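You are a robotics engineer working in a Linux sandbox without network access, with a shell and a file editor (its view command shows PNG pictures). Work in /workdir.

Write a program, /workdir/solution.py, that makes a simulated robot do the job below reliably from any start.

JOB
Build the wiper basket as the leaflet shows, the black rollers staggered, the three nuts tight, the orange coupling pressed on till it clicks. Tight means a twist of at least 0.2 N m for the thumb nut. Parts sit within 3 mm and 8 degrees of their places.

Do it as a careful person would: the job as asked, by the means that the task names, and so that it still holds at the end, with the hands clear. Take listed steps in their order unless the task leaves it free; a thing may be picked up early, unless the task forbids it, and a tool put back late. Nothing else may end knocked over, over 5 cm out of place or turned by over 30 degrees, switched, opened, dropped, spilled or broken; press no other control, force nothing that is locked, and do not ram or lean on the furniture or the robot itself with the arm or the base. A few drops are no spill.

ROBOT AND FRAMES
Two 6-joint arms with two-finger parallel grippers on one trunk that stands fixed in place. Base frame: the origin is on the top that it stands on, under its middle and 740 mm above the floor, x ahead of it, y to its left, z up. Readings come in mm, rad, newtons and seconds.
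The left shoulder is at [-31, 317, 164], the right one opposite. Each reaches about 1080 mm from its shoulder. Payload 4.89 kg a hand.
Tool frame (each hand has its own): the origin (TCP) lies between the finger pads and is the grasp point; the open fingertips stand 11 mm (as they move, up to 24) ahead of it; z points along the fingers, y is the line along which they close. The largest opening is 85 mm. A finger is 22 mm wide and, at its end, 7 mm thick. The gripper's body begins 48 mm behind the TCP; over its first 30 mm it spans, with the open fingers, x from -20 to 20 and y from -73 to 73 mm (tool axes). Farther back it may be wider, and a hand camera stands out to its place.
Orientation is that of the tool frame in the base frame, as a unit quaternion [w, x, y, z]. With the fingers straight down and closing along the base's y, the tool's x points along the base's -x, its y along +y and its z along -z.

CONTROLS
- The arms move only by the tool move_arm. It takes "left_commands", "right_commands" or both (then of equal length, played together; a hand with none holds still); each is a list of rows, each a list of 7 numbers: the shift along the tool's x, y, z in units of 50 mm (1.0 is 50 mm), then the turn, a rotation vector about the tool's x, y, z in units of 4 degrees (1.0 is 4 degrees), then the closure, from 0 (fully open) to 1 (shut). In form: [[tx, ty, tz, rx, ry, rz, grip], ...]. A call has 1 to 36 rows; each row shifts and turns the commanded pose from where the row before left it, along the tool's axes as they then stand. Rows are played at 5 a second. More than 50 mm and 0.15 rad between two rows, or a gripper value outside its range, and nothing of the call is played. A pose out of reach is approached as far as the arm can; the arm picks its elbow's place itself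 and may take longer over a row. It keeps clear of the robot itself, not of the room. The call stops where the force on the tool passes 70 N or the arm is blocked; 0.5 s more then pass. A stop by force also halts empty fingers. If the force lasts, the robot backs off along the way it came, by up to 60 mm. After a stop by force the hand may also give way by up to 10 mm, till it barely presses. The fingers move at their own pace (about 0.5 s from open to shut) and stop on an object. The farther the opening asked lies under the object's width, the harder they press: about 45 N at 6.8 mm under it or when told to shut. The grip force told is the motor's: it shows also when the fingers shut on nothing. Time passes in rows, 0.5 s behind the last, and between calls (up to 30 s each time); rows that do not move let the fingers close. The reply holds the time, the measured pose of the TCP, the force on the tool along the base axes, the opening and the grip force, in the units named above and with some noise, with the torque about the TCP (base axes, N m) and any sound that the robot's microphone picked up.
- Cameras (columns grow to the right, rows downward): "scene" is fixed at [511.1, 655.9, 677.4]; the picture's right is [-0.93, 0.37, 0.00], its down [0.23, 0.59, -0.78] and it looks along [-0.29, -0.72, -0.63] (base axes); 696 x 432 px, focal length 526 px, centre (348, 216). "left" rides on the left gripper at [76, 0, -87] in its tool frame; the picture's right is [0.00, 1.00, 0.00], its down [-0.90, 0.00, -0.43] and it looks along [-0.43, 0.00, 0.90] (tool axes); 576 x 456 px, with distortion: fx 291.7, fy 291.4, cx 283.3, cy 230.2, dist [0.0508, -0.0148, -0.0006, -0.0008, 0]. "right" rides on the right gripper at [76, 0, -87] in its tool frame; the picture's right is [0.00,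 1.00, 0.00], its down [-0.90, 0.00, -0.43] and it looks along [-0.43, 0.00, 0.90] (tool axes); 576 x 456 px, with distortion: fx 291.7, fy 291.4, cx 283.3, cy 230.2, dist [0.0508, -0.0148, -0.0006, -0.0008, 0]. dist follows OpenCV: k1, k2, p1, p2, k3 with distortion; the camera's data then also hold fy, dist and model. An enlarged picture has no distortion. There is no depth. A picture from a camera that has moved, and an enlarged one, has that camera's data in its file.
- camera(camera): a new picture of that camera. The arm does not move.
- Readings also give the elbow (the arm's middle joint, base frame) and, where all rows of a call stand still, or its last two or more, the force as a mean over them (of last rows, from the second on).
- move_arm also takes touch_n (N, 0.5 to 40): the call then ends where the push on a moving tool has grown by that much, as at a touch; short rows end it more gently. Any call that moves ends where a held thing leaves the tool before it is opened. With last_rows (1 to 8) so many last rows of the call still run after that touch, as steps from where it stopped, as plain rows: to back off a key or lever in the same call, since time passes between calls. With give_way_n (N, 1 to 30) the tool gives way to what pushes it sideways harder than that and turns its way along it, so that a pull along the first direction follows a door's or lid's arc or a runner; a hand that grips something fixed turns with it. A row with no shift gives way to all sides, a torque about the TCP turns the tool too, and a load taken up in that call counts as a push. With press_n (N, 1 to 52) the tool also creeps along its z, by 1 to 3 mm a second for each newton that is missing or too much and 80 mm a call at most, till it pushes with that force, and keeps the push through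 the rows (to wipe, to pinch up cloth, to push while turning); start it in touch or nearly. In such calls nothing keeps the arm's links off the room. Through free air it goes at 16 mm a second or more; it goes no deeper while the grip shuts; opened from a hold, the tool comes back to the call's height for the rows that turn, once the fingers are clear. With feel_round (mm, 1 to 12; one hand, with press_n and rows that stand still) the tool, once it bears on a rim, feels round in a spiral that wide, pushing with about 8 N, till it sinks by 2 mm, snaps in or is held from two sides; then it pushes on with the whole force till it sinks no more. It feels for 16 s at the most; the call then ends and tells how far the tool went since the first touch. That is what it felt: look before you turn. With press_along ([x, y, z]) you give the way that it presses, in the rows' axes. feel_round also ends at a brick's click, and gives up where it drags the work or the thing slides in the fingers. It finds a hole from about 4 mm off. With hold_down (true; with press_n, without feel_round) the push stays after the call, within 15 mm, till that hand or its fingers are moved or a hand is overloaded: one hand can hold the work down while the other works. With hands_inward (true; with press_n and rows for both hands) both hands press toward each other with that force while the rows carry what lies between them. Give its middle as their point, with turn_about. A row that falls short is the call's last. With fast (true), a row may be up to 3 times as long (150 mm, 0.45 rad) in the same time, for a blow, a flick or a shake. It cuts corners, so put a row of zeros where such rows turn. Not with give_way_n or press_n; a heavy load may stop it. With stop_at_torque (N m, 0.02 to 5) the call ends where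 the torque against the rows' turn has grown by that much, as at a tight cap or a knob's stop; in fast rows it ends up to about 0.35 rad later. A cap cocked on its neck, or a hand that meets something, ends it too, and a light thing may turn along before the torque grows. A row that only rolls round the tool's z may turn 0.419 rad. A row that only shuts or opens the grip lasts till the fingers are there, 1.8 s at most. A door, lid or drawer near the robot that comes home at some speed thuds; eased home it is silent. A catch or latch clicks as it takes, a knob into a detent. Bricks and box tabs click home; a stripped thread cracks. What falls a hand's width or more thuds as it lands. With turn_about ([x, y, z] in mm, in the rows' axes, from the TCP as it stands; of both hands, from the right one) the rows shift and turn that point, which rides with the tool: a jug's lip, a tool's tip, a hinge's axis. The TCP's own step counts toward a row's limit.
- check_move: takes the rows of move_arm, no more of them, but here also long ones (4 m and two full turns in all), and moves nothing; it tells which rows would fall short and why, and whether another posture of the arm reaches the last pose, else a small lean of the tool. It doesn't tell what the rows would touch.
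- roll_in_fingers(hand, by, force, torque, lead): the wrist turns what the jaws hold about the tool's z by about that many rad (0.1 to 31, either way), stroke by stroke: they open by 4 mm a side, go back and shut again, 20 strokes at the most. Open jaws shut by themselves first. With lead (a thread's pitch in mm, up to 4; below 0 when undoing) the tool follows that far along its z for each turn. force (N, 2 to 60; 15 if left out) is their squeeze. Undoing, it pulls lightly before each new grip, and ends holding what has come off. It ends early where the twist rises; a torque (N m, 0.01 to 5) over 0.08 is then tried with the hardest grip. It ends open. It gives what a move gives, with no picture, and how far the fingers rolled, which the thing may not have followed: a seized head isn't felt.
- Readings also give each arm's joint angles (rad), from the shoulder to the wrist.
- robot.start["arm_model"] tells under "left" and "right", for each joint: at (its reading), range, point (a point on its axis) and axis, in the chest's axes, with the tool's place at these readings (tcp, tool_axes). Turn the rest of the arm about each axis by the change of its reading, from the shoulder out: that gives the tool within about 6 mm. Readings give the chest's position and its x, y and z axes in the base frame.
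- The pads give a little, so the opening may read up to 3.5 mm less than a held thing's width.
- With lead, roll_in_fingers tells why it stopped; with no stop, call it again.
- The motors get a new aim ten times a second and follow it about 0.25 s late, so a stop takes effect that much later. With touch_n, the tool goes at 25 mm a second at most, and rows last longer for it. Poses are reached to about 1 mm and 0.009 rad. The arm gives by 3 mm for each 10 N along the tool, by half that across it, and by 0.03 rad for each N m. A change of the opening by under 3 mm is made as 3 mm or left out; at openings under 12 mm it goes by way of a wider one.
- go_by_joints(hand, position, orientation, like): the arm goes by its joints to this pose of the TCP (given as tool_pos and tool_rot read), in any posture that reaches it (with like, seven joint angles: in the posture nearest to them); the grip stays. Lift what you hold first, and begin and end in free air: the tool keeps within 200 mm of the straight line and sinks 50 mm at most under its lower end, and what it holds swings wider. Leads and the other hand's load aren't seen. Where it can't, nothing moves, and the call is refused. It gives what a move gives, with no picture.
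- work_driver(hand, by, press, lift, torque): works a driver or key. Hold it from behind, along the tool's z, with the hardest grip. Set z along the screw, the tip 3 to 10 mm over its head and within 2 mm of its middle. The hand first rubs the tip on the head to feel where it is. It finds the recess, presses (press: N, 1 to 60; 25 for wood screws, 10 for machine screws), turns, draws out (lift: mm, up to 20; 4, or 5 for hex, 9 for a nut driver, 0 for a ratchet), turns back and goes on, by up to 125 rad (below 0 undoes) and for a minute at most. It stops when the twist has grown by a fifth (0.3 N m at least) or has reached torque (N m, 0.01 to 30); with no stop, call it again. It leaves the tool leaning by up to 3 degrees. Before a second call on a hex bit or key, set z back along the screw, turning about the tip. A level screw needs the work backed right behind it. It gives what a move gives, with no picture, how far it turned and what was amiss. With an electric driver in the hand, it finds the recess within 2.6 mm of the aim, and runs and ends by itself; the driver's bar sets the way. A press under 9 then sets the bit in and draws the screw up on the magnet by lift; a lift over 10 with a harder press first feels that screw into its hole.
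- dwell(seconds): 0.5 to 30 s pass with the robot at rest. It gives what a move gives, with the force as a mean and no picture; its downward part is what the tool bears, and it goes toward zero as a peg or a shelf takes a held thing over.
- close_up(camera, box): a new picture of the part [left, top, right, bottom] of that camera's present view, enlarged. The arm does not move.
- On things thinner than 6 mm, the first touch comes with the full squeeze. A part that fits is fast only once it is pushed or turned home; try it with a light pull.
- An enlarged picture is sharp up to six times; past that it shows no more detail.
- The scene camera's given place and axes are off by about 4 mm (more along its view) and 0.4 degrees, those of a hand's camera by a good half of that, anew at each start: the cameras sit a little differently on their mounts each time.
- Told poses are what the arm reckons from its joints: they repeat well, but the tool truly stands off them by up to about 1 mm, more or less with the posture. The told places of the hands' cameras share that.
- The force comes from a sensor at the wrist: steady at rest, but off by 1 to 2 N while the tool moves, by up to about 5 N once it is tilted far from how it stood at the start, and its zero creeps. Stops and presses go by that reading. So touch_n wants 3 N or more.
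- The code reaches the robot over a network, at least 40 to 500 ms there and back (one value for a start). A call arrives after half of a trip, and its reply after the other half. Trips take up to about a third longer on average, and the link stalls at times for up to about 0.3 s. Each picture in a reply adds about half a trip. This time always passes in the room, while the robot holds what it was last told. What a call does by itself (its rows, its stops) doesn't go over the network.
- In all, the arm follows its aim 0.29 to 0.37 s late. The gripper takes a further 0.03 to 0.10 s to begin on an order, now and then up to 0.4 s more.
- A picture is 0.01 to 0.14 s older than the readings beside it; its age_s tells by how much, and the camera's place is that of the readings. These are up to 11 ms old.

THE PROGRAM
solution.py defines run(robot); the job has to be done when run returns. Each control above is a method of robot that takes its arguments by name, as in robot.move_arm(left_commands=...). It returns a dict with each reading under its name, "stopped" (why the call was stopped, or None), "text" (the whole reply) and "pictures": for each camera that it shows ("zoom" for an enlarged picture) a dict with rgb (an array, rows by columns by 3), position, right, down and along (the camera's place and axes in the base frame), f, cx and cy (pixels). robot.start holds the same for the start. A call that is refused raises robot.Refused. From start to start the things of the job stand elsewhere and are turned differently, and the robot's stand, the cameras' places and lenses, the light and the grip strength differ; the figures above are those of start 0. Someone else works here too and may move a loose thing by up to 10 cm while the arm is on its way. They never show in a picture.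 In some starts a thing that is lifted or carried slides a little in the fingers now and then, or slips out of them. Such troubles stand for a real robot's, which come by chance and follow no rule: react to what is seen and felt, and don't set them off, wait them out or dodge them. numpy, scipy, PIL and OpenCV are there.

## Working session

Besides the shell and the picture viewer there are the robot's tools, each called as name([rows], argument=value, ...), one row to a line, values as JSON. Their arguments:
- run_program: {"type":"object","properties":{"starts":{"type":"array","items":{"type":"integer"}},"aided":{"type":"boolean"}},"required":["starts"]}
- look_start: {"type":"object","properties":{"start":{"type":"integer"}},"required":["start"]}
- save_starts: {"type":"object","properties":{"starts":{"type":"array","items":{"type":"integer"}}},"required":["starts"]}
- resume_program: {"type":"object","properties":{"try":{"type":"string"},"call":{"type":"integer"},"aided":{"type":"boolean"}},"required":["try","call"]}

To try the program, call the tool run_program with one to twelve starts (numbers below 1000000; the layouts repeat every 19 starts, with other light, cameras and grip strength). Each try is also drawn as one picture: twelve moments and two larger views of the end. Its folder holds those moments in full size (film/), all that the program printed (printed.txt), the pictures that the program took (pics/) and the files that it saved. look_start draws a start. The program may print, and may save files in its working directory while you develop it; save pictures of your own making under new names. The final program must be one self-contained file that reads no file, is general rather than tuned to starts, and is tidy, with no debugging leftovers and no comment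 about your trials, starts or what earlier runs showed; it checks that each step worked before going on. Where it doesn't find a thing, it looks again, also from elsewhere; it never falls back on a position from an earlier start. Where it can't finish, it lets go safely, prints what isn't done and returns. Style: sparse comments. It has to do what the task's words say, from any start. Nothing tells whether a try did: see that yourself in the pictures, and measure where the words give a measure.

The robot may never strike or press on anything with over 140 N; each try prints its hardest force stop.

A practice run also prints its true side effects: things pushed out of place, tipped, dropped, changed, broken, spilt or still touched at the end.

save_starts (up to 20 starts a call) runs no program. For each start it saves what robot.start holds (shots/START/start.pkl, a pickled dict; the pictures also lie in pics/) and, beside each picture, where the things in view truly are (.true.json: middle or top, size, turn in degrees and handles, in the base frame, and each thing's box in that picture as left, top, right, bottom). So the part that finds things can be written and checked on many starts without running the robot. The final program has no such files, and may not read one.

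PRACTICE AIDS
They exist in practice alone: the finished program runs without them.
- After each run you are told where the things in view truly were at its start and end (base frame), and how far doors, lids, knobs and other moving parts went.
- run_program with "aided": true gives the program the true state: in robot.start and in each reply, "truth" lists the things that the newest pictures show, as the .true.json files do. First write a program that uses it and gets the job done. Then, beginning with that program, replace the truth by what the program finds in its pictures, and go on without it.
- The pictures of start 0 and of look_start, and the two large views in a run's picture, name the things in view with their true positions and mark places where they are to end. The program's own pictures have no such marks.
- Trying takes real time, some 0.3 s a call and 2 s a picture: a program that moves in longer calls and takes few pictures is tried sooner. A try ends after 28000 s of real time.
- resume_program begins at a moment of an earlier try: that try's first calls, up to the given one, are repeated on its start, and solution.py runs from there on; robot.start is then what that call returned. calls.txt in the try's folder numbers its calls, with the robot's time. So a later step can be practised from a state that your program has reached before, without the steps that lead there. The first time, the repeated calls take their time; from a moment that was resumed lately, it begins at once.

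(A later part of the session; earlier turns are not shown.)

```bash
cd /workdir; cat src/1_core.py src/2_motion.py
```

```text
"""Builds the wiper basket: nine rollers, top plate, three thumb nuts, drive coupling.

Lengths are in mm, angles in rad. A tool pose is (x, y, z, yaw, tilt): the jaws close along a level
line, the hand camera stands toward the azimuth yaw, and tilt leans the wrist toward the camera.
"""
from contextlib import contextmanager, suppress

import cv2
import numpy as np
from scipy.sparse.csgraph import dijkstra
from scipy.spatial.distance import cdist
from scipy.spatial.transform import Rotation

PI = np.pi
DEG = PI / 180
UP = np.array([0.0, 0.0, 1.0])
SIDE = {'left': 1, 'right': -1}
FULL_GAP = 85.0
CAMERA_AT = np.array([76.0, 0.0, -87.0])


class Trouble(Exception):
    """A step did not work."""


class Stuck(Trouble):
    """A part did not go home, but all is still where it was."""


# ---------------------------------------------------------------- geometry

def wrap(angle, period=2 * PI):
    return (angle + period / 2) % period - period / 2


def norm(v):
    return np.sqrt(np.sum(np.square(v), axis=-1))


def dot(a, b):
    return np.sum(a * b, axis=-1)


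def unit(v):
    return v / np.maximum(norm(v), 1e-9)[..., None]


def heading(angle):
    angle = np.asarray(angle, float)
    return np.stack([np.cos(angle), np.sin(angle), 0 * angle], -1)


def turn(rotvec):
    return Rotation.from_rotvec(rotvec).as_matrix()


def tool_axes(pose):
    """Rotation matrices (columns x, y, z) of one pose or of an array of poses."""
    pose = np.asarray(pose, float)
    out, tilt = heading(pose[..., 3]), pose[..., 4, None]
    x = out * np.cos(tilt) - UP * np.sin(tilt)
    z = -out * np.sin(tilt) - UP * np.cos(tilt)
    return np.stack([x, np.cross(z, x), z], -1)


def pose_of(position, axes):
    yaw = np.arctan2(axes[0, 1], -axes[1, 1])
    return np.r_[position, yaw, np.arctan2(-axes[2, 0], -axes[2, 2])]


def shifted(pose, shift):
    return np.asarray(pose, float) + np.r_[shift, 0, 0]


def backed_off(poses, distance):
    poses = np.array(poses, float)
    poses[..., :3] -= np.asarray(distance)[..., None] * tool_axes(poses)[..., 2]
    return poses


def tip_reach(gap):
    """How far the fingertips stand ahead of the TCP."""
    return np.sqrt(57.1 ** 2 - (gap / 2 - 5.1) ** 2) - 32.4


def chain(a, b, radius, count):
    """Spheres (x, y, z, r) along the line from a to b."""
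    share = np.linspace(0, 1, count)[:, None]
    centres = np.asarray(a)[..., None, :] * (1 - share) + np.asarray(b)[..., None, :] * share
    return np.concatenate([centres, np.full(centres.shape[:-1] + (1,), radius)], -1)


def hand_spheres(gap):
    """The gripper and its camera as spheres in the tool frame."""
    y, z = gap / 2, tip_reach(gap)
    half = [(0, y + 24, z - 46, 12), (0, y / 2 + 42, z - 66, 13), (0, 58, z - 86, 15), (0, 18, -80, 24)]
    for x in (-1, 1):
        half += [(6.5 * x, y + 4, z - 5, 5.5), (5 * x, y + 7, z - 15, 8), (5 * x, y + 7, z - 29, 8),
                 (9 * x, y + 9, z - 44, 10), (10 * x, y / 2 + 11, z / 2 - 54, 10), (9 * x, 9, -60, 12)]
    half = np.array(half, float)
    rest = [(0, 0, -112, 41), (0, 0, -150, 42), (0, 0, -195, 42), (-41, 0, -86, 20), (-41, 0, -105, 20),
            (81, 0, -98, 20), (55, 0, -112, 13)]
    return np.concatenate([half, half * [1, -1, 1, 1], rest])


class Posture:
    """Joint angles and link spheres of one arm for an array of tool poses (elbow up, wrist ahead)."""

    def __init__(self, side, poses):
        poses = np.atleast_2d(poses)
        self.tcp, self.axes = poses[:, :3], tool_axes(poses)
        x, z = self.axes[..., 0], self.axes[..., 2]
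        base = np.array([60.0, 420.0 * side, 164.0])
        wrist3 = self.tcp - 242 * z
        span = norm((wrist3 - base)[:, :2])
        swing = np.arctan2(*(wrist3 - base)[:, 1::-1].T) + side * np.arcsin(134 / np.maximum(span, 135))
        ahead = heading(swing)
        inward = side * np.cross(ahead, UP)

        def leaning(angle):
            return np.sin(angle)[:, None] * ahead + np.cos(angle)[:, None] * UP

        link = leaning(wrap(np.arctan2(dot(z, ahead), z[:, 2]) - PI) + PI / 2)
        wrist2 = wrist3 - 100 * link
        out, rise = dot(wrist2 - base, ahead), wrist2[:, 2] - base[2]
        bend = np.arccos(np.clip((out ** 2 + rise ** 2 - 425 ** 2 - 392 ** 2) / (2 * 425 * 392), -1, 1))
        lift = np.arctan2(out, rise) - np.arctan2(392 * np.sin(bend), 425 + 392 * np.cos(bend))
        self.roll = -side * np.arctan2(dot(np.cross(-link, x), z), dot(-link, x))
        self.bend = bend  #dev
        rough = swing + PI + side * self.roll
        self.unwound_yaw = rough + wrap(poses[:, 3] - rough)
        self.ok = ((span > 160) & (bend > 0.3) & (bend < 2.73) & (lift > -1.5) & (np.abs(wrap(swing)) < 2.8)
                   & (np.abs(self.roll) < 2.95) & (np.abs(dot(z, inward)) < 0.93))
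        shoulder = base + 138 * inward
        elbow = shoulder + 425 * leaning(lift)
        foot = np.broadcast_to(base, shoulder.shape)
        self.trunk = np.concatenate([chain(foot - 150 * UP, foot - 110 * UP, 76, 2),
                                     chain(foot - 70 * UP, foot + 10 * UP, 66, 3),
                                     chain(foot + 50 * inward, shoulder + 20 * inward, 63, 3),
                                     chain(shoulder, elbow, 56, 11)[:, 1:]], 1)
        self.forearm = np.concatenate([chain(elbow, elbow - 131 * inward, 64, 4),
                                       chain(elbow - 131 * inward, wrist2 - 127 * inward, 44, 11)[:, 1:]], 1)
        self.wrist = np.concatenate([chain(wrist2 - 145 * inward, wrist2, 46, 4),
                                     chain(wrist2 - 20 * link, wrist3, 46, 4),
                                     chain(wrist3 - 20 * z, wrist3, 46, 2)], 1)

    def carry(self, spheres):
        """Spheres of the tool frame, in the base frame."""
        centres = self.tcp[:, None] + np.einsum('nij,kj->nki', self.axes, spheres[:, :3])
        radii = np.broadcast_to(spheres[:, 3:], centres.shape[:-1] + (1,))
        return np.concatenate([centres, radii], -1)

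    def spheres(self, gap, trunk_margin=0):
        trunk = self.trunk + [0, 0, 0, trunk_margin]
        return np.concatenate([trunk, self.forearm, self.wrist, self.carry(hand_spheres(gap))], 1)


def gap_between(a, b):
    """Least gap between two sets of spheres, for each pose."""
    squared = (np.sum(a[..., :3] ** 2, -1)[..., :, None] + np.sum(b[..., :3] ** 2, -1)[..., None, :]
               - 2 * a[..., :3] @ np.swapaxes(b[..., :3], -1, -2))
    return (np.sqrt(np.maximum(squared, 0)) - a[..., :, None, 3] - b[..., None, :, 3]).min((-1, -2))


def gap_to_posts(spheres, posts):
    """Least gap between spheres and upright cylinders (x, y, radius, bottom, top), for each pose."""
    if not len(posts) or not len(spheres):
        return np.full(len(spheres), np.inf)
    s, p = spheres[..., None, :], np.asarray(posts, float)
    across = np.hypot(s[..., 0] - p[:, 0], s[..., 1] - p[:, 1]) - p[:, 2]
    along = np.maximum(s[..., 2] - p[:, 4], p[:, 3] - s[..., 2])
    gap = np.hypot(np.maximum(across, 0), np.maximum(along, 0)) + np.minimum(np.maximum(across, along), 0)
    return (gap - s[..., 3]).min((-1, -2))


MAST_POSTS = [(0, 0, 51, 0, 50), (0, 0, 44, 50, 90), (-80, 0, 37, 86, 122), (-35, 0, 30, 86, 106),
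              (10, 0, 30, 86, 106), (40, 0, 30, 86, 106), (62, 12, 17, 86, 106), (62, -12, 17, 86, 106)]
MAST_POLE = chain([0, 0, 105.0], [-155, 0, 810.0], 22, 30)
MAST_SPHERES = np.concatenate([MAST_POLE] + [
    chain([x, y, low + 0.5 * min(r, (high - low) / 2)], [x, y, high - 0.8 * min(r, (high - low) / 2)], r, 2)
    for x, y, r, low, high in MAST_POSTS])


# ---------------------------------------------------------------- motion

SPARE = 10
SHORT = 'it fell short'


class Room:
    """What the arms have to keep clear of."""

    def __init__(self):
        self.hands = []
        self.things = []
        self.basket = None
        self.leaflet = None

    def other(self, hand):
        return next(other for other in self.hands if other is not hand)

    def blockers(self):
        """Spheres round what hides the bench from a camera."""
        loads = [hand.carried().spheres() for hand in self.hands if hand.held]
        basket = [self.basket.spheres()] if self.basket else []
        return np.concatenate([hand.spheres(hand.pose) for hand in self.hands] + loads + basket + [MAST_SPHERES])

    def fixed_gap(self, s):
        x, y, z, r = np.moveaxis(s, -1, 0)
        gap = np.maximum(620 - np.abs(y), z - 280)
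        if self.leaflet is None:
            return (np.minimum.reduce([gap, 620 - x, x + 280]) - r).min(-1)
        foot, back = self.leaflet[:2], heading(self.leaflet[2])[:2]
        deep, aside = (s[..., :2] - foot) @ back, (s[..., :2] - foot) @ [-back[1], back[0]]
        face, edge = np.maximum.reduce([0.45 * z - 0.89 * deep, -deep, z - 266, deep - 200]), np.abs(aside) - 210
        board = np.hypot(np.maximum(face, 0), np.maximum(edge, 0))
        wall = (self.leaflet[3] - x) * np.sign(back[0])
        return (np.minimum.reduce([gap, board, wall]) - r).min(-1)

    def slack(self, hand, poses, gap=None, load=None, skip=None, beside=None):
        """For each pose, the room that is left beyond the safety margins; below zero it is not safe.

        beside holds the poses of the other hand, which otherwise counts as parked.
        """
        shape, poses = np.shape(poses)[:-1], np.reshape(poses, (-1, 5))
        arm = Posture(hand.side, poses)
        tool = arm.carry(hand_spheres(hand.gap if gap is None else gap))
        floor = (tool[..., 2] - tool[..., 3]).min(-1) - (270 if self.leaflet is None else 0)
        own = [gap_between(tool, arm.trunk[:, :2]) - 10, gap_between(tool, arm.trunk[:, 2:]) - 21,
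               gap_between(arm.wrist, arm.trunk) - 28, gap_between(tool, arm.forearm) - 20]
        if load is not None:
            tool = np.concatenate([tool, arm.carry(load)], 1)
            own.append(gap_between(arm.carry(load), arm.trunk) - 4)
        whole = np.concatenate([arm.trunk[:, 5:], arm.forearm, arm.wrist, tool], 1)
        loose = [post for thing in self.things if thing is not skip for post in thing.posts()]
        gaps = own + [3 * floor, gap_to_posts(tool, MAST_POSTS) - 6, gap_between(whole, MAST_POLE) - 12,
                      5 * self.fixed_gap(whole[:, :5]), self.fixed_gap(whole[:, 5:]) - 10, gap_to_posts(tool, loose) - 4]
        if self.basket is not None and skip is not self.basket:
            gaps.append(gap_to_posts(tool, self.basket.posts()) - 2)
        gaps += [np.maximum(stride(poses, spot, wrap) - 30, -3) for spot in hand.dead_ends]
        self.why = gaps  #dev
        slack, other = np.min(gaps + [np.where(arm.ok, 99, -12)], 0), self.other(hand)
        for pose in [other.parking] if beside is None else beside:
            fair = slack > -20
            slack[fair] = np.minimum(slack[fair], gap_between(whole[fair], other.spheres(pose, 20)) - 10)
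        return slack.reshape(shape)


def stride(a, b, unwind=np.positive):
    """The length of a step between poses, with turns counted at the camera's radius."""
    step = np.subtract(b, a)
    return np.maximum(norm(step[..., :3]), 150 * np.hypot(unwind(step[..., 3]), 1.5 * step[..., 4]))


def line(a, b, spacing=10.0):
    return np.linspace(a, b, int(stride(a, b) / spacing) + 2)


class Hand:
    def __init__(self, robot, name, room):
        self.robot, self.name, self.room, self.side = robot, name, room, SIDE[name]
        self.asked_gap = FULL_GAP
        self.parking = np.array([300, 440 * self.side, 330, PI, 0])
        self.held = None
        self.dead_ends = []
        self.chance = np.random.default_rng(0)
        self.mount = np.zeros(6)
        self.note(robot.start)
        self.aim = (self.position, self.axes)
        self.lens = robot.start['pictures'][name]
        self.eye_axes = self.axes.T @ View(self.lens).axes
        room.hands.append(self)

    def note(self, reply):
        self.reply = reply
        w, x, y, z = reply[self.name + '_tool_rot']
        self.position = np.array(reply[self.name + '_tool_pos'], float)
        self.axes = Rotation.from_quat([x, y, z, w]).as_matrix()
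        self.pose = pose_of(self.position, self.axes)
        self.gap = float(np.clip(reply[self.name + '_finger_gap'], 0, FULL_GAP))
        self.force = np.array(reply.get(self.name + '_mean force', reply[self.name + '_contact_force']), float)
        self.torque = np.array(reply[self.name + '_wrist_torque'], float)

    def call(self, control, **arguments):
        """Runs a control that leaves the tool where it likes."""
        self.note(getattr(self.robot, control)(**arguments))
        self.rebase()
        return self.reply

    def rebase(self):
        """Takes the readings for the commanded pose, but keeps a commanded lean that they bear out."""
        axes = tool_axes(np.r_[self.pose[:4], pose_of(*self.aim)[4]])
        self.aim = (self.position, axes if norm(axes - self.axes).max() < 0.012 else self.axes)

    def spheres(self, pose, trunk_margin=0):
        return Posture(self.side, pose).spheres(self.gap, trunk_margin)[0]

    def load(self):
        return None if self.held is None else self.held.spheres()

    def carried(self):
        return self.held and self.held.moved(self.position, self.axes)

    def row(self, shift=(0, 0, 0), spin=(0, 0, 0), gap=None):
        closure = 1 - (self.asked_gap if gap is None else gap) / FULL_GAP
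        return [float(value) for value in np.r_[np.divide(shift, 50), np.divide(spin, 4 * DEG), closure]]

    def rows(self, poses):
        rows, (position, axes) = [], self.aim
        for pose in poses:
            ahead = tool_axes(pose)
            spin = Rotation.from_matrix(axes.T @ ahead).as_rotvec()
            rows.append(self.row(axes.T @ (pose[:3] - position), spin))
            position, axes = pose[:3], ahead
        return rows

    def play(self, poses, **options):
        """Plays one row for each pose; tells why the call stopped, if it did."""
        self.note(self.robot.move_arm(**{self.name + '_commands': self.rows(poses)}, **options))
        self.aim = (poses[-1][:3].copy(), tool_axes(poses[-1]))
        off = norm(self.aim[0] - self.position) + 100 * norm(self.aim[1] - self.axes).max()
        if self.reply['stopped'] or 'press_n' in options or off > 3:
            self.rebase()
        if self.held and self.reply['stopped']:
            self.set_gap(0)
        if self.held and self.gap < 16:
            kind, self.held = self.held.kind, None
            raise Trouble(f'the {kind} has slipped out of the fingers')
        return self.reply['stopped']

    def aimed(self):
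        pose = pose_of(*self.aim)
        pose[3] = self.pose[3] + wrap(pose[3] - self.pose[3])
        return pose

    def follow(self, waypoints, pace=None, **options):
        """Goes straight from one waypoint to the next, easing in and out."""
        pace = pace or (36.0 if self.held is None else 26.0)
        calls, last = [[]], self.aimed()
        for goal in waypoints:
            need = max(norm(goal[:3] - last[:3]) / pace, np.hypot(*(goal - last)[3:]) / 0.135)
            pieces = int(need / 30) + 1
            for start, end in zip(*(lambda p: (p[:-1], p[1:]))(np.linspace(last, goal, pieces + 1))):
                count = int(np.ceil(need / pieces)) + (2 if need > 0.3 else 1)
                ramp = np.minimum(np.minimum(np.arange(1, count + 1), np.arange(count, 0, -1)), 3)
                if ramp.max() * need / pieces > ramp.sum():
                    ramp = np.r_[ramp[:count // 2], ramp.max(), ramp[count // 2:]]
                if len(calls[-1]) + len(ramp) > 35:
                    calls.append([])
                calls[-1] += list(start + np.outer(np.cumsum(ramp) / ramp.sum(), end - start))
            last = goal
        for poses in calls:
            stopped = self.play(poses + poses[-1:], **options)
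            if stopped:
                return stopped
            if norm(poses[-1][:3] - self.position) > 6 or abs(wrap(poses[-1][3] - self.pose[3])) > 0.06:
                return SHORT
        return None

    def near(self, pose):
        """The pose with its yaw unwound toward the present one."""
        pose = np.array(pose, float)
        pose[3] = self.pose[3] + wrap(pose[3] - self.pose[3])
        return pose

    def straight(self, pose, **options):
        return self.follow([self.near(pose)], **options)

    def line_up(self, pose):
        """Goes straight to a pose in free air and takes out the offset that the readings still show."""
        self.go([self.near(pose)])
        for _ in range(4):
            error = self.position - pose[:3]
            error[np.abs(error) < [0.6, 0.6, 0.9]] = 0
            if not error.any():
                break
            self.aim = (self.aim[0] + error, self.aim[1])
            self.play([pose] * 2)

    def approach(self, pose):
        """Goes slowly to a pose near things, none of which it should touch."""
        if self.follow([self.near(pose)], pace=6, touch_n=7):
            raise Trouble(f'the {self.name} hand met something')

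    def hold_down(self, force):
        """Lowers the fingertips onto what is just below them and keeps pushing."""
        zero, start = self.force[2], self.aimed()
        self.follow([shifted(start, -18 * UP)], pace=1.5, touch_n=4)
        note(' pin touch', self.position - start[:3], self.force)
        self.play([self.aimed()] * 6, press_n=force, press_along=[float(c) for c in -UP @ self.axes], hold_down=True)
        note(' pinned', self.position - start[:3], self.force)
        if self.force[2] - zero < force / 2:
            raise Trouble(f'the {self.name} hand found nothing to hold down')

    def set_gap(self, gap):
        self.asked_gap = float(np.clip(gap, 0, FULL_GAP))
        self.note(self.robot.move_arm(**{self.name + '_commands': [self.row()] * 2}))

    def grip(self, width):
        self.set_gap(0)
        note(' gap', self.gap, self.force)
        if abs(self.gap - width) > 4:
            raise Trouble(f'the {self.name} hand did not find its grip')

    def shape(self, gap):
        """Sets the opening for a way ahead, at a place that has room for it."""
        if abs(gap - self.asked_gap) > 1:
            if self.room.slack(self, self.pose, gap) < 0:
                self.park()
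            self.set_gap(gap)

    @contextmanager
    def dip(self, way_back, opening):
        """However the work within ends, the hand opens, unless it carries a part, and comes back."""
        try:
            yield
        finally:
            if self.held is None and opening != self.asked_gap:
                self.set_gap(opening)
            self.go([self.near(pose) for pose in way_back])

    def twist(self, turns, **options):
        """Rolls the upright tool on the spot; each turn is (yaw to reach, angle per row, gap)."""
        rows, yaw = [], self.aimed()[3]
        for goal, step, gap in turns:
            angle, yaw, self.asked_gap = wrap(yaw - goal), goal, gap
            count = max(int(np.ceil(abs(angle) / step)), 1)
            rows += [self.row(spin=[0, 0, angle / count * (abs(angle) > 1e-6)])] * count
        place = self.aim[0]
        self.call('move_arm', **{self.name + '_commands': rows}, **options)
        if 'press_n' not in options and norm(place - self.position) < 3:
            self.aim = (place, self.aim[1])
        return self.reply['stopped']

    def slack(self, poses):
        return self.room.slack(self, poses, load=self.load(), beside=[self.room.other(self).pose])

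    def slack_along(self, waypoints):
        """Close poses along the way and the slack at each."""
        poses = np.concatenate([line(a, b) for a, b in zip(waypoints, waypoints[1:])])
        jumps = np.abs(np.diff(Posture(self.side, poses).roll)).max() > 1
        return poses, self.slack(poses) - 99 * jumps

    def passable(self, waypoints):
        """Whether the way has room to spare; near its ends it may be as narrow as they are."""
        poses, slack = self.slack_along(waypoints)
        way = np.r_[0, np.cumsum(stride(poses[:-1], poses[1:]))]
        ends = np.minimum(slack[0] - 1.5 + 0.15 * np.maximum(way - 60, 0),
                          max(slack[-1], 0) - 1.5 + 0.15 * np.maximum(way[-1] - way - 60, 0))
        return bool(np.all(slack >= np.minimum(SPARE, ends)))

    def route(self, goal):
        """Waypoints of a clear way to the goal, or None."""
        start, goal = self.aimed(), np.array(goal, float)
        goal[3] = start[3] + np.diff(Posture(self.side, [start, goal]).unwound_yaw)[0]
        low = max(start[2], goal[2])
        for z in [low] + [z for z in (110, 160, 215, 270, 330) if z > low + 15]:
            way = [start] + [shifted(pose, (z - pose[2]) * UP) for pose in (start, goal)] + [goal]
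            if self.passable(way):
                return self.shortened(way)
        return self.detour(np.array([start, goal])) if self.slack(goal) > -1.5 else None

    def shortened(self, way):
        """The waypoints after the first that cannot be skipped."""
        if len(way) == 1:
            return []
        i = next((i for i in range(len(way) - 1, 1, -1) if self.passable([way[0], way[i]])), 1)
        return [way[i]] + self.shortened(way[i:])

    def detour(self, ends):
        """The cheapest way through a net of random poses, in which narrow places cost dearly."""
        def toll(slack):
            return 1 + np.maximum(SPARE + 3 - slack, 0)

        count, chance = 1500, self.chance
        poses = ends[0] + np.clip(chance.uniform(-0.3, 1.3, (count, 1)), 0, 1) * (ends[1] - ends[0])
        poses += chance.uniform(0.1, 1, (count, 1)) * chance.normal([50, 0, 50, 0, 0], [150, 150, 80, 0.7, 0.3], (count, 5))
        poses = np.concatenate([backed_off(ends, way) for way in (0, 30, 60, 100)] + [poses[self.slack(poses) > 0]])
        slack = self.slack(poses)
        lengths = cdist(*[poses * [1, 1, 1, 150, 225]] * 2)
        linked = lengths <= np.sort(lengths)[:, :20].max(1)
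        costs = 1.5 * lengths * (toll(slack) + toll(slack)[:, None]) / 2 * (linked | linked.T)
        checked = np.zeros_like(linked)
        for _ in range(150):
            onward = dijkstra(costs, indices=1, return_predecessors=True)[1]
            if onward[0] < 0:
                break
            way = [0]
            while way[-1] != 1:
                way.append(onward[way[-1]])
            fresh = [(a, b) for a, b in zip(way, way[1:]) if not checked[a, b]]
            if not fresh:
                return self.shortened(list(poses[way]))
            for a, b in fresh:
                along = self.slack_along(poses[[a, b]])[1]
                clear = along.min() > min(slack[0] * (a == 0), 0) - 1.5
                costs[[a, b], [b, a]], checked[[a, b], [b, a]] = clear * lengths[a, b] * toll(along).mean(), True
        return None

    def travel(self, goal):
        way = self.route(goal)
        if way is None:
            raise Trouble(f'the {self.name} hand has no clear way')
        self.go(way)

    def travel_to_best(self, poses, slack, cost=0):
        """Goes to the cheapest of the safe poses that can be got to; gives its index."""
        cost = self.effort(poses, slack) + cost
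        for i in [i for i in np.argsort(cost) if slack[i] > 0][:16]:
            way = self.route(poses[i])
            if way is not None:
                self.go(way)
                return i
        raise Trouble(f'the {self.name} hand has no clear way')

    def effort(self, poses, slack):
        return (2.5 * np.maximum(14 - slack, 0) + 4 * np.abs(wrap(poses[:, 3] - self.pose[3]))
                + 30 * np.maximum(np.abs(Posture(self.side, poses).roll) - 2.5, 0))

    def park(self):
        if stride(self.pose, self.near(self.parking)) > 5:
            self.travel(self.parking)

    def rise(self):
        above = shifted(self.aimed(), (270 - self.pose[2]) * UP)
        if self.pose[2] < 260 and self.slack(above) > 0 and self.passable([self.aimed(), above]):
            self.go([above])

    def go(self, way):
        stopped = self.follow(way)
        if stopped == SHORT and norm(way[-1][:3] - self.position) < 20:
            # A push that was let off leaves the commanded pose behind the readings.
            stopped = self.follow(way[-1:])
        if stopped:
            ahead = self.near(way[-1]) - self.pose
            self.dead_ends.append(self.pose + 30 * ahead / max(stride(0, ahead), 1))
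            raise Trouble(f'the {self.name} hand was stopped: {stopped}')

    def sight(self, position, axes):
        """The view, without a picture, that the camera would have from this place of the tool."""
        ways = dict(zip(('right', 'down', 'along'), (axes @ self.eye_axes).T))
        return View({**self.lens, **ways, 'position': position + axes @ CAMERA_AT})

    def look(self, points=None):
        """A new picture from the hand's camera, enlarged to the points if there are any."""
        if points is None:
            picture = self.robot.camera(camera=self.name)['pictures'][self.name]
        else:
            size = np.array(self.lens['rgb'].shape[1::-1])
            pixels = np.clip(self.sight(self.position, self.axes).project(points), 0, size)
            half = size / 2 * np.clip(((np.ptp(pixels, axis=0) + 16) / size).max(), 1 / 5, 1)
            middle = np.clip((pixels.min(0) + pixels.max(0)) / 2, half, size - half)
            box = [int(edge) for edge in np.round(np.r_[middle - half, middle + half])]
            picture = self.robot.close_up(camera=self.name, box=box)['pictures']['zoom']
        view = View(picture, self.mount, self.room.blockers())
        view.fingers = (self.position, self.axes, self.gap)
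        view.load = self.carried()
        return view
```

```bash
cd /workdir; cat src/3_parts.py src/4_vision.py
```

```text
# ---------------------------------------------------------------- the parts

ROD_CIRCLE = 36.0
RING_TOP = 14.0
SHOULDER = 131.0
STUD_TOP = 146.0
PLATE_TOP = 5.0


def roller_outline(length):
    return [(5.5, 2.5), (8, 0), (12, 0), (13, 1), (13, length - 1), (12, length), (8, length), (5.5, length - 2.5)]


# Outlines (radius, height) of the turned parts, anticlockwise round the material.
OUTLINE = {
    'long roller': roller_outline(45),
    'short roller': roller_outline(25),
    'nut': [(3.5, 0), (6.5, 0), (6.5, 5), (13, 5), (13, 16), (3.5, 16)],
    'coupling': [(0, 0), (12.5, 0), (12.5, 21.5), (11.5, 22.55), (0, 22.55)],
    'hex': [(0, 22.55), (7, 22.55), (7, 31), (0, 31)],
    'plate': [(0, 0), (48.5, 0), (48.5, PLATE_TOP), (11, PLATE_TOP), (11, 27), (10, 28), (6, 28), (6, 38.5), (4.5, 40), (0, 40)],
    'frame': [(23.7, 0), (48.5, 0), (48.5, RING_TOP), (23.7, RING_TOP)],
    'hole': [(3.5, PLATE_TOP)],
    'rod': [(0, RING_TOP), (5, RING_TOP), (5, SHOULDER), (2.92, SHOULDER), (2.92, 144.4), (2, STUD_TOP), (0, STUD_TOP)],
}
HEIGHT = {kind: max(z for _, z in outline) for kind, outline in OUTLINE.items()}
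HEIGHT.update(frame=STUD_TOP, coupling=HEIGHT['hex'])
RADIUS = {kind: max(r for r, _ in outline) for kind, outline in OUTLINE.items()}
COLOUR = {'long roller': 'pale', 'short roller': 'dark', 'nut': 'brass', 'coupling': 'orange', 'plate': 'pale',
          'frame': 'pale'}
KIT = {'frame': 1, 'plate': 1, 'long roller': 6, 'short roller': 3, 'nut': 3, 'coupling': 1}
# The leans of its axis, in degrees, at which a part may come to rest after a fall.
RESTS = {'long roller': (0, 90), 'short roller': (0, 90), 'nut': (0, 38, 90, 180), 'coupling': (0, 95, 122, 180),
         'plate': (0, 7, 14, 21, 28)}
TRIAD = np.arange(3) * 2 * PI / 3


class Thing:
    """A part and its pose: origin is the middle of its underside, the z of axes runs up through it."""

    def __init__(self, kind, origin, axes=None):
        self.kind = kind
        self.origin = np.array(origin, float)
        self.axes = np.eye(3) if axes is None else axes

    def at(self, height):
        return self.origin + height * self.axes[:, 2]

    def middle(self):
        return self.at(HEIGHT[self.kind] / 2)

    def upright(self):
        return self.axes[2, 2] > 0.997

    def plumb(self):
        return abs(self.axes[2, 2]) > 0.997

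    def azimuth(self):
        """The direction in which it leans or, if it does not, that of its own x."""
        x, y, _ = self.axes[:, 0 if self.plumb() else 2]
        return np.arctan2(y, x)

    def flip(self):
        self.origin, self.axes = self.at(HEIGHT[self.kind]), self.axes * [1, -1, -1]

    def moved(self, position, axes):
        """The same thing, taken out of the frame (position, axes)."""
        return Thing(self.kind, position + axes @ self.origin, axes @ self.axes)

    def within(self, position, axes):
        """The same thing, told in the frame (position, axes)."""
        return self.moved(-axes.T @ position, axes.T)

    def posts(self):
        x, y, z = self.origin
        if self.kind == 'plate' and self.axes[2, 2] > 0.99:
            return [(x, y, RADIUS['plate'], z, z + PLATE_TOP), (x, y, 11, z, z + 28), (x, y, 6, z, z + 40)]
        if self.axes[2, 2] > 0.99:
            return [(x, y, RADIUS[self.kind], z, z + HEIGHT[self.kind])]
        return [(x, y, r, z - r, z + r) for x, y, z, r in self.spheres()]

    def spheres(self):
        r, h = RADIUS[self.kind], HEIGHT[self.kind]
        if self.kind != 'plate':
            return chain(self.at(min(r - 3, h / 2)), self.at(max(h - r + 3, h / 2)), r + 0.5, 3)
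        rim = heading(np.arange(20) * PI / 10)
        local = np.concatenate([44 * rim, 24 * rim[::2]]) + 2 * UP
        return np.c_[self.origin + local @ self.axes.T, np.full(len(local), 6.0)]

    def bounds(self, margin=0.0):
        """Points round its lower and its upper rim."""
        rim = (RADIUS[self.kind] + margin) * heading(np.arange(12) * PI / 6) @ self.axes.T
        return np.concatenate([self.origin + rim, self.at(HEIGHT[self.kind]) + rim])

    def solids(self):
        """The turned pieces that it consists of, each with its place in the thing's own frame."""
        if self.kind == 'coupling':
            return [('coupling', np.zeros(3)), ('hex', np.zeros(3))]
        extra = {'frame': 'rod', 'plate': 'hole'}.get(self.kind)
        return [(self.kind, np.zeros(3))] + [(extra, ROD_CIRCLE * way) for way in heading(TRIAD) if extra]


def rest_height(kind, lean):
    return max(r * abs(np.sin(lean)) - z * np.cos(lean) for r, z in OUTLINE[kind] + [(0, HEIGHT[kind])])


def resting(kind, spot, lean=0.0, azimuth=0.0):
    """A part on the bench with its middle over the spot."""
    thing = Thing(kind, rest_height(kind, lean) * UP, turn(azimuth * UP) @ turn([0, lean, 0]))
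    thing.origin[:2] += (spot - thing.middle())[:2]
    return thing


class Basket(Thing):
    """The frame with the parts that are on it. Its x points to the front rod; the rods count anticlockwise."""

    def __init__(self, origin, axes=None, fitted=()):
        super().__init__('frame', origin, axes)
        self.fitted = list(fitted)

    def plus(self, *parts):
        return Basket(self.origin, self.axes, self.fitted + list(parts))

    def spin(self):
        return np.arctan2(self.axes[1, 0], self.axes[0, 0])

    def level(self):
        self.origin, self.axes = self.at(100) * [1, 1, 0], turn(self.spin() * UP)

    def placed(self, kind, place):
        return Thing(kind, place).moved(self.origin, self.axes)

    def solids(self):
        return super().solids() + [(piece, place + offset) for kind, place in self.fitted
                                   for piece, offset in Thing(kind, place).solids()]

    def feet(self):
        return self.origin + ROD_CIRCLE * heading(TRIAD) @ self.axes.T

    def spheres(self):
        return np.concatenate([*chain(self.feet() + RING_TOP * UP, self.feet() + STUD_TOP * UP, 5, 14)]
                              + [self.placed(*part).spheres() for part in self.fitted])

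    def posts(self):
        posts = [(*self.origin[:2], RADIUS['frame'], 0, RING_TOP)]
        for x, y, _ in self.feet():
            posts += [(x, y, 5, 0, SHOULDER), (x, y, 3, 0, STUD_TOP)]
        return posts + [post for kind, place in self.fitted for post in self.placed(kind, place).posts()]


# ---------------------------------------------------------------- pictures

def ramp(value, low, high):
    return np.clip((value - low) / (high - low), 0, 1)


def sample(image, pixels):
    """Bilinear values of an image at an array of pixels; zero outside it."""
    flat = np.clip(pixels, -9, 9999).reshape(-1, 2).astype(np.float32)
    width = 4096 if len(flat) > 4096 else max(len(flat), 1)
    padded = np.zeros((-(-max(len(flat), 1) // width) * width, 2), np.float32)
    padded[:len(flat)] = flat
    values = cv2.remap(image, padded.reshape(-1, width, 2), None, cv2.INTER_LINEAR)
    return values.reshape((-1,) + image.shape[2:])[:len(flat)].reshape(pixels.shape[:-1] + image.shape[2:])


class View:
    """A picture with its camera. mount corrects the camera's told place: a shift and a turn in its own axes."""

    def __init__(self, picture, mount=(0, 0, 0, 0, 0, 0), blockers=None):
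        self.rgb = np.asarray(picture['rgb'], np.float32)
        self.told = (np.array(picture['position'], float),
                     Rotation.from_matrix(np.array([picture[k] for k in ('right', 'down', 'along')]).T).as_matrix())
        self.focal = np.array([picture['f'], picture.get('fy', picture['f'])])
        self.centre = np.array([picture['cx'], picture['cy']])
        self.dist = picture.get('dist')
        self.blockers = blockers
        self.fingers = self.load = None
        self.cache = {}
        self.remount(mount)

    def remount(self, mount):
        position, axes = self.told
        self.position, self.axes = position + axes @ mount[:3], axes @ turn(mount[3:])

    def depth(self, points):
        return (points - self.position) @ self.axes[:, 2]

    def project(self, points):
        local = (points - self.position) @ self.axes
        flat = np.clip(local[..., :2] / np.maximum(local[..., 2:], 1), -1.6, 1.6)
        if self.dist is not None:
            k1, k2, p1, p2, k3 = self.dist
            x, y = flat[..., 0], flat[..., 1]
            q = x * x + y * y
            gain = 1 + q * (k1 + q * (k2 + q * k3))
            flat = np.stack([x * gain + 2 * p1 * x * y + p2 * (q + 2 * x * x),
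                             y * gain + 2 * p2 * x * y + p1 * (q + 2 * y * y)], -1)
        return flat * self.focal + self.centre

    def clear(self):
        """One where the robot does not stand in the way."""
        if 'clear' not in self.cache:
            mask = np.ones(self.rgb.shape[:2], np.float32)
            for *centre, radius in self.blockers if self.blockers is not None else []:
                sight = centre - self.position
                if self.depth(np.array(centre)) > radius + 3:
                    a = unit(np.cross(sight, [0.3, 0.5, 0.8]))
                    rim = heading(np.arange(16) * PI / 8) @ [a, np.cross(unit(sight), a), a]
                    outline = self.project(centre + (radius + 2) * rim)
                    cv2.fillConvexPoly(mask, cv2.convexHull(outline.astype(np.int32)), 0)
            self.cache['clear'] = mask
        return self.cache['clear']

    def free_sight(self, points):
        """Which points lie in the picture, with neither the fingers nor what they hold in the way."""
        pixels = self.project(points)
        free = np.all((pixels > 4) & (pixels < np.array(self.rgb.shape[1::-1]) - 5), -1)
        if self.fingers is not None:
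            position, axes, gap = self.fingers
            eye, local = (self.position - position) @ axes, (points - position) @ axes
            rays = local[:, None] + np.linspace(0.01, 0.9, 60)[:, None] * (eye - local)[:, None]
            x, y, z = np.abs(rays[..., 0]), np.abs(rays[..., 1]) - gap / 2, rays[..., 2] - tip_reach(gap)
            finger = (x < 12) & (y > -0.5) & (y < 15) & (z < 1)
            linkage = (x < 20.5) & (y > -3) & (y < 45) & (z < -35)
            free &= ~(finger | linkage).any(1)
        if self.load is not None:
            free &= ~hidden_by(self.load, points, self.position)
        return free & (gap_to_posts(chain(points, self.position, 0, 30)[:, 1:], MAST_POSTS) > 0)

    def colours(self):
        """How well each pixel fits the bench and the parts' colours, judged against the bench's blue."""
        if 'colours' not in self.cache:
            red, green, blue = np.moveaxis(np.log(cv2.GaussianBlur(self.rgb, (0, 0), 0.7) + 6), -1, 0)
            cool, light = blue - red, (red + green + blue) / 3
            spots = grid(80, 340, -350, 350, 4.0).reshape(-1, 3)
            pixels = self.project(spots)
            pixels = pixels[(sample(self.clear(), pixels) > 0.99) & (self.depth(spots) > 1)]
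            tint = np.quantile(sample(cool, pixels), 0.6) if len(pixels) > 50 else np.quantile(cool, 0.8)
            bluish = (np.abs(cool - tint) < 0.07) & (self.clear() > 0)
            hue = ramp(cool - tint, -0.24, -0.14)
            weight = np.float32((hue > 0.9) & (light > np.median(light[bluish]) - 0.7))
            shade = light - ((cv2.blur(weight * light, (61, 61)) + 0.01 * np.median(light[bluish]))
                             / (cv2.blur(weight, (61, 61)) + 0.01))
            orange = ramp(red - green - np.median((red - green)[bluish]), 0.47, 0.67)
            brass = ramp(green - blue + np.median((blue - green)[bluish]), 0.24, 0.34) * (1 - orange)
            dark = ramp(-shade, 0.35, 0.65)
            other = np.maximum(1 - hue, ramp(shade, 0.4, 0.6))
            pale = other * (1 - orange) * (1 - brass) * (1 - dark)
            self.cache['colours'] = {
                'bench': (1 - other) * (1 - ramp(-shade, 0.6, 0.9)), 'orange': orange, 'pale': pale,
                'brass': np.maximum(brass, 0.5 * pale * ramp(red, 5.4, 5.5)),
                'dark': np.maximum(dark, other * ramp(-shade, -0.1, 0.2)) * (1 - orange) * (1 - brass)}
        return self.cache['colours']

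    def shows(self, colour, points):
        """For each row of points, the mean fit of a colour and the share of them that is in view."""
        pixels = self.project(points)
        seen = sample(self.clear(), pixels) * (self.depth(points) > 1)
        fit = sample(np.float32(self.colours()[colour]), pixels)
        return (fit * seen).sum(-1) / np.maximum(seen.sum(-1), 1e-3), seen.mean(-1)


# ---------------------------------------------------------------- finding things

def grid(x0, x1, y0, y1, step, z=0.0):
    x, y = np.meshgrid(np.arange(x0, x1, step), np.arange(y0, y1, step), indexing='ij')
    return np.stack([x, y, np.full(x.shape, z)], -1)


def bench_map(views, points):
    """The share of the views that show bare bench at these points, and how many views see them."""
    fits, seen = np.moveaxis([view.shows('bench', points[..., None, :]) for view in views], 1, 0)
    return (fits * seen).sum(0) / np.maximum(seen.sum(0), 1e-3), seen.sum(0)


def find_leaflet(views):
    """The middle of the leaflet's lower edge, the direction into it and the x of the wall behind it."""
    xs = np.arange(-400.0, 700, 5)
    points = grid(-400, 700, -600, 600, 5.0)
    fit, seen = bench_map(views, points)
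    bare = np.float32(fit * (seen > 0.5))
    ahead = bare[(xs > 440) & (xs < 600)].sum() > bare[(xs > -260) & (xs < -100)].sum()
    known = np.float32(np.minimum(seen, 1) * (2 * fit - 1))
    along, ends = np.linspace(-200, 200, 41), np.array([-235, -228, -221, 221, 228, 235.0])
    outer = np.r_[np.c_[np.full(41, -7.0), along], np.c_[np.full(6, 8.0), ends]]
    inner = np.r_[np.c_[np.full(41, 7.0), along], np.c_[np.full(41, 30.0), 0.9 * along]]
    feet = (grid(270, 480, -260, 260, 4.0) if ahead else grid(-190, 0, -260, 260, 4.0)).reshape(-1, 3)[:, :2]
    best = (-np.inf, None)
    for angle in np.arange(-22, 23, 2) * DEG + (0 if ahead else PI):
        spin = turn(angle * UP)[:2, :2]
        score = sum(sign * sample(known, ((feet[:, None] + marks @ spin.T - [-400, -600]) / 5)[..., ::-1]).mean(-1)
                    for sign, marks in ((1, outer), (-1, inner)))
        if score.max() > best[0]:
            best = (score.max(), np.r_[feet[score.argmax()], angle])
    if best[0] < 0.7:
        return None
    front = xs[(bare > 0.6).sum(1) >= 20].max()
    return np.r_[best[1], 625 if ahead else np.clip(front - 690, -400, -280)]


def silhouette_score(views, kind, middles, axes, length):
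    """How well the views show a cylinder of this kind's colour, with bench round it, at each of the places."""
    radius, total, weight = RADIUS[kind], 0, 0.25
    for view in views:
        sight = unit(middles - view.position)
        first = unit(np.cross(sight, [0.6, 0.8, 0.0]))
        ways = np.einsum('kj,jnc->nkc', heading(np.arange(16) * PI / 8)[:, :2], [first, np.cross(sight, first)])
        axis = axes[:, None]
        lengthwise = dot(ways, axis)[..., None]
        rim = (middles[:, None] + np.clip(20 * lengthwise, -1, 1) * axis * length / 2
               + radius * unit(ways - lengthwise * axis))
        margin = 7 if radius > 20 else 3.2
        bare, seen = view.shows('bench', rim - margin * ways)
        colour, _ = view.shows(COLOUR[kind], rim - (margin + 3) * ways)
        around, seen_around = view.shows('bench', rim + (margin + 1) * ways)
        score = (1 - bare) * ramp(colour, 0.1, 0.8) * ramp(around, 0.15, 0.95)
        if radius > 20:
            hole, _ = view.shows('bench', middles[:, None] + 9 * ways)
            score = score * (ramp(hole, 0.1, 0.5) if kind == 'frame' else 1 - ramp(hole, 0.2, 0.6))
        trust = ramp(seen, 0.5, 0.9) * ramp(seen_around, 0.3, 0.7) * ramp(-sight[:, 2], 0.2, 0.8)
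        trust = trust * np.minimum(1.5 * view.focal[0] / norm(middles - view.position), 1)
        total, weight = total + trust * score, weight + trust
    return total / weight


# Where the bulk of a standing part lies: the height of its middle, and its length.
BULK = {'long roller': (22.5, 45), 'short roller': (12.5, 25), 'nut': (10.5, 11), 'coupling': (11.5, 23),
        'plate': (3, 2), 'frame': (12, 4)}


def footprint(thing):
    """Points of the bench under its axis, without the part of it that lies within its radius of its ends."""
    spare = max(HEIGHT[thing.kind] / 2 - RADIUS[thing.kind], 0)
    return (thing.middle() + np.outer([-spare, 0, spare], thing.axes[:, 2]))[:, :2]


def find_things(views, wanted, taken, fallen=False):
    """Parts in the views, the likeliest first: at most wanted[kind] of a kind, none on a taken place."""
    hits = []
    for kind in (kind for kind, count in wanted.items() if count > 0):
        height, length = BULK[kind]
        cells = grid(-130, 460, -500, 500, 2.0, height)
        size = int(RADIUS[kind] * 0.8) | 1
        hint = np.max([cv2.blur(np.float32(view.shows(COLOUR[kind], cells[..., None, :])[0]), (size, size))
                       for view in views], 0)
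        cells = cells[hint > 0.4]
        stances = [(0, 0)] + [(PI / 2, i * PI / 6) for i in range(6) if fallen and RADIUS[kind] < 20]
        scores = np.array([silhouette_score(views, kind, cells + (RADIUS[kind] - height) * np.sin(lean) * UP,
                                            np.broadcast_to(resting(kind, UP, lean, azimuth).axes[:, 2], cells.shape),
                                            length) - 0.02 * lean for lean, azimuth in stances])
        while len(cells) and scores.max() > 0.38:
            stance, best = np.unravel_index(scores.argmax(), scores.shape)
            distance = norm(cells - cells[best])
            near = (distance < 8) & (scores[stance] > 0.85 * scores.max())
            hits.append((scores.max(), resting(kind, cells[near].mean(0), *stances[stance * (kind == 'long roller')])))
            cells, scores = cells[distance > RADIUS[kind]], scores[:, distance > RADIUS[kind]]
    found = []
    for score, thing in sorted(hits, key=lambda hit: -hit[0]):
        apart = all(norm(footprint(thing)[:, None] - footprint(other)).min() > RADIUS[thing.kind] + RADIUS[other.kind] - 4
                    for other in found + taken)
        if apart and sum(other.kind == thing.kind for other in found) < wanted[thing.kind]:
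            thing.score = score
            found.append(thing)
    return found
```

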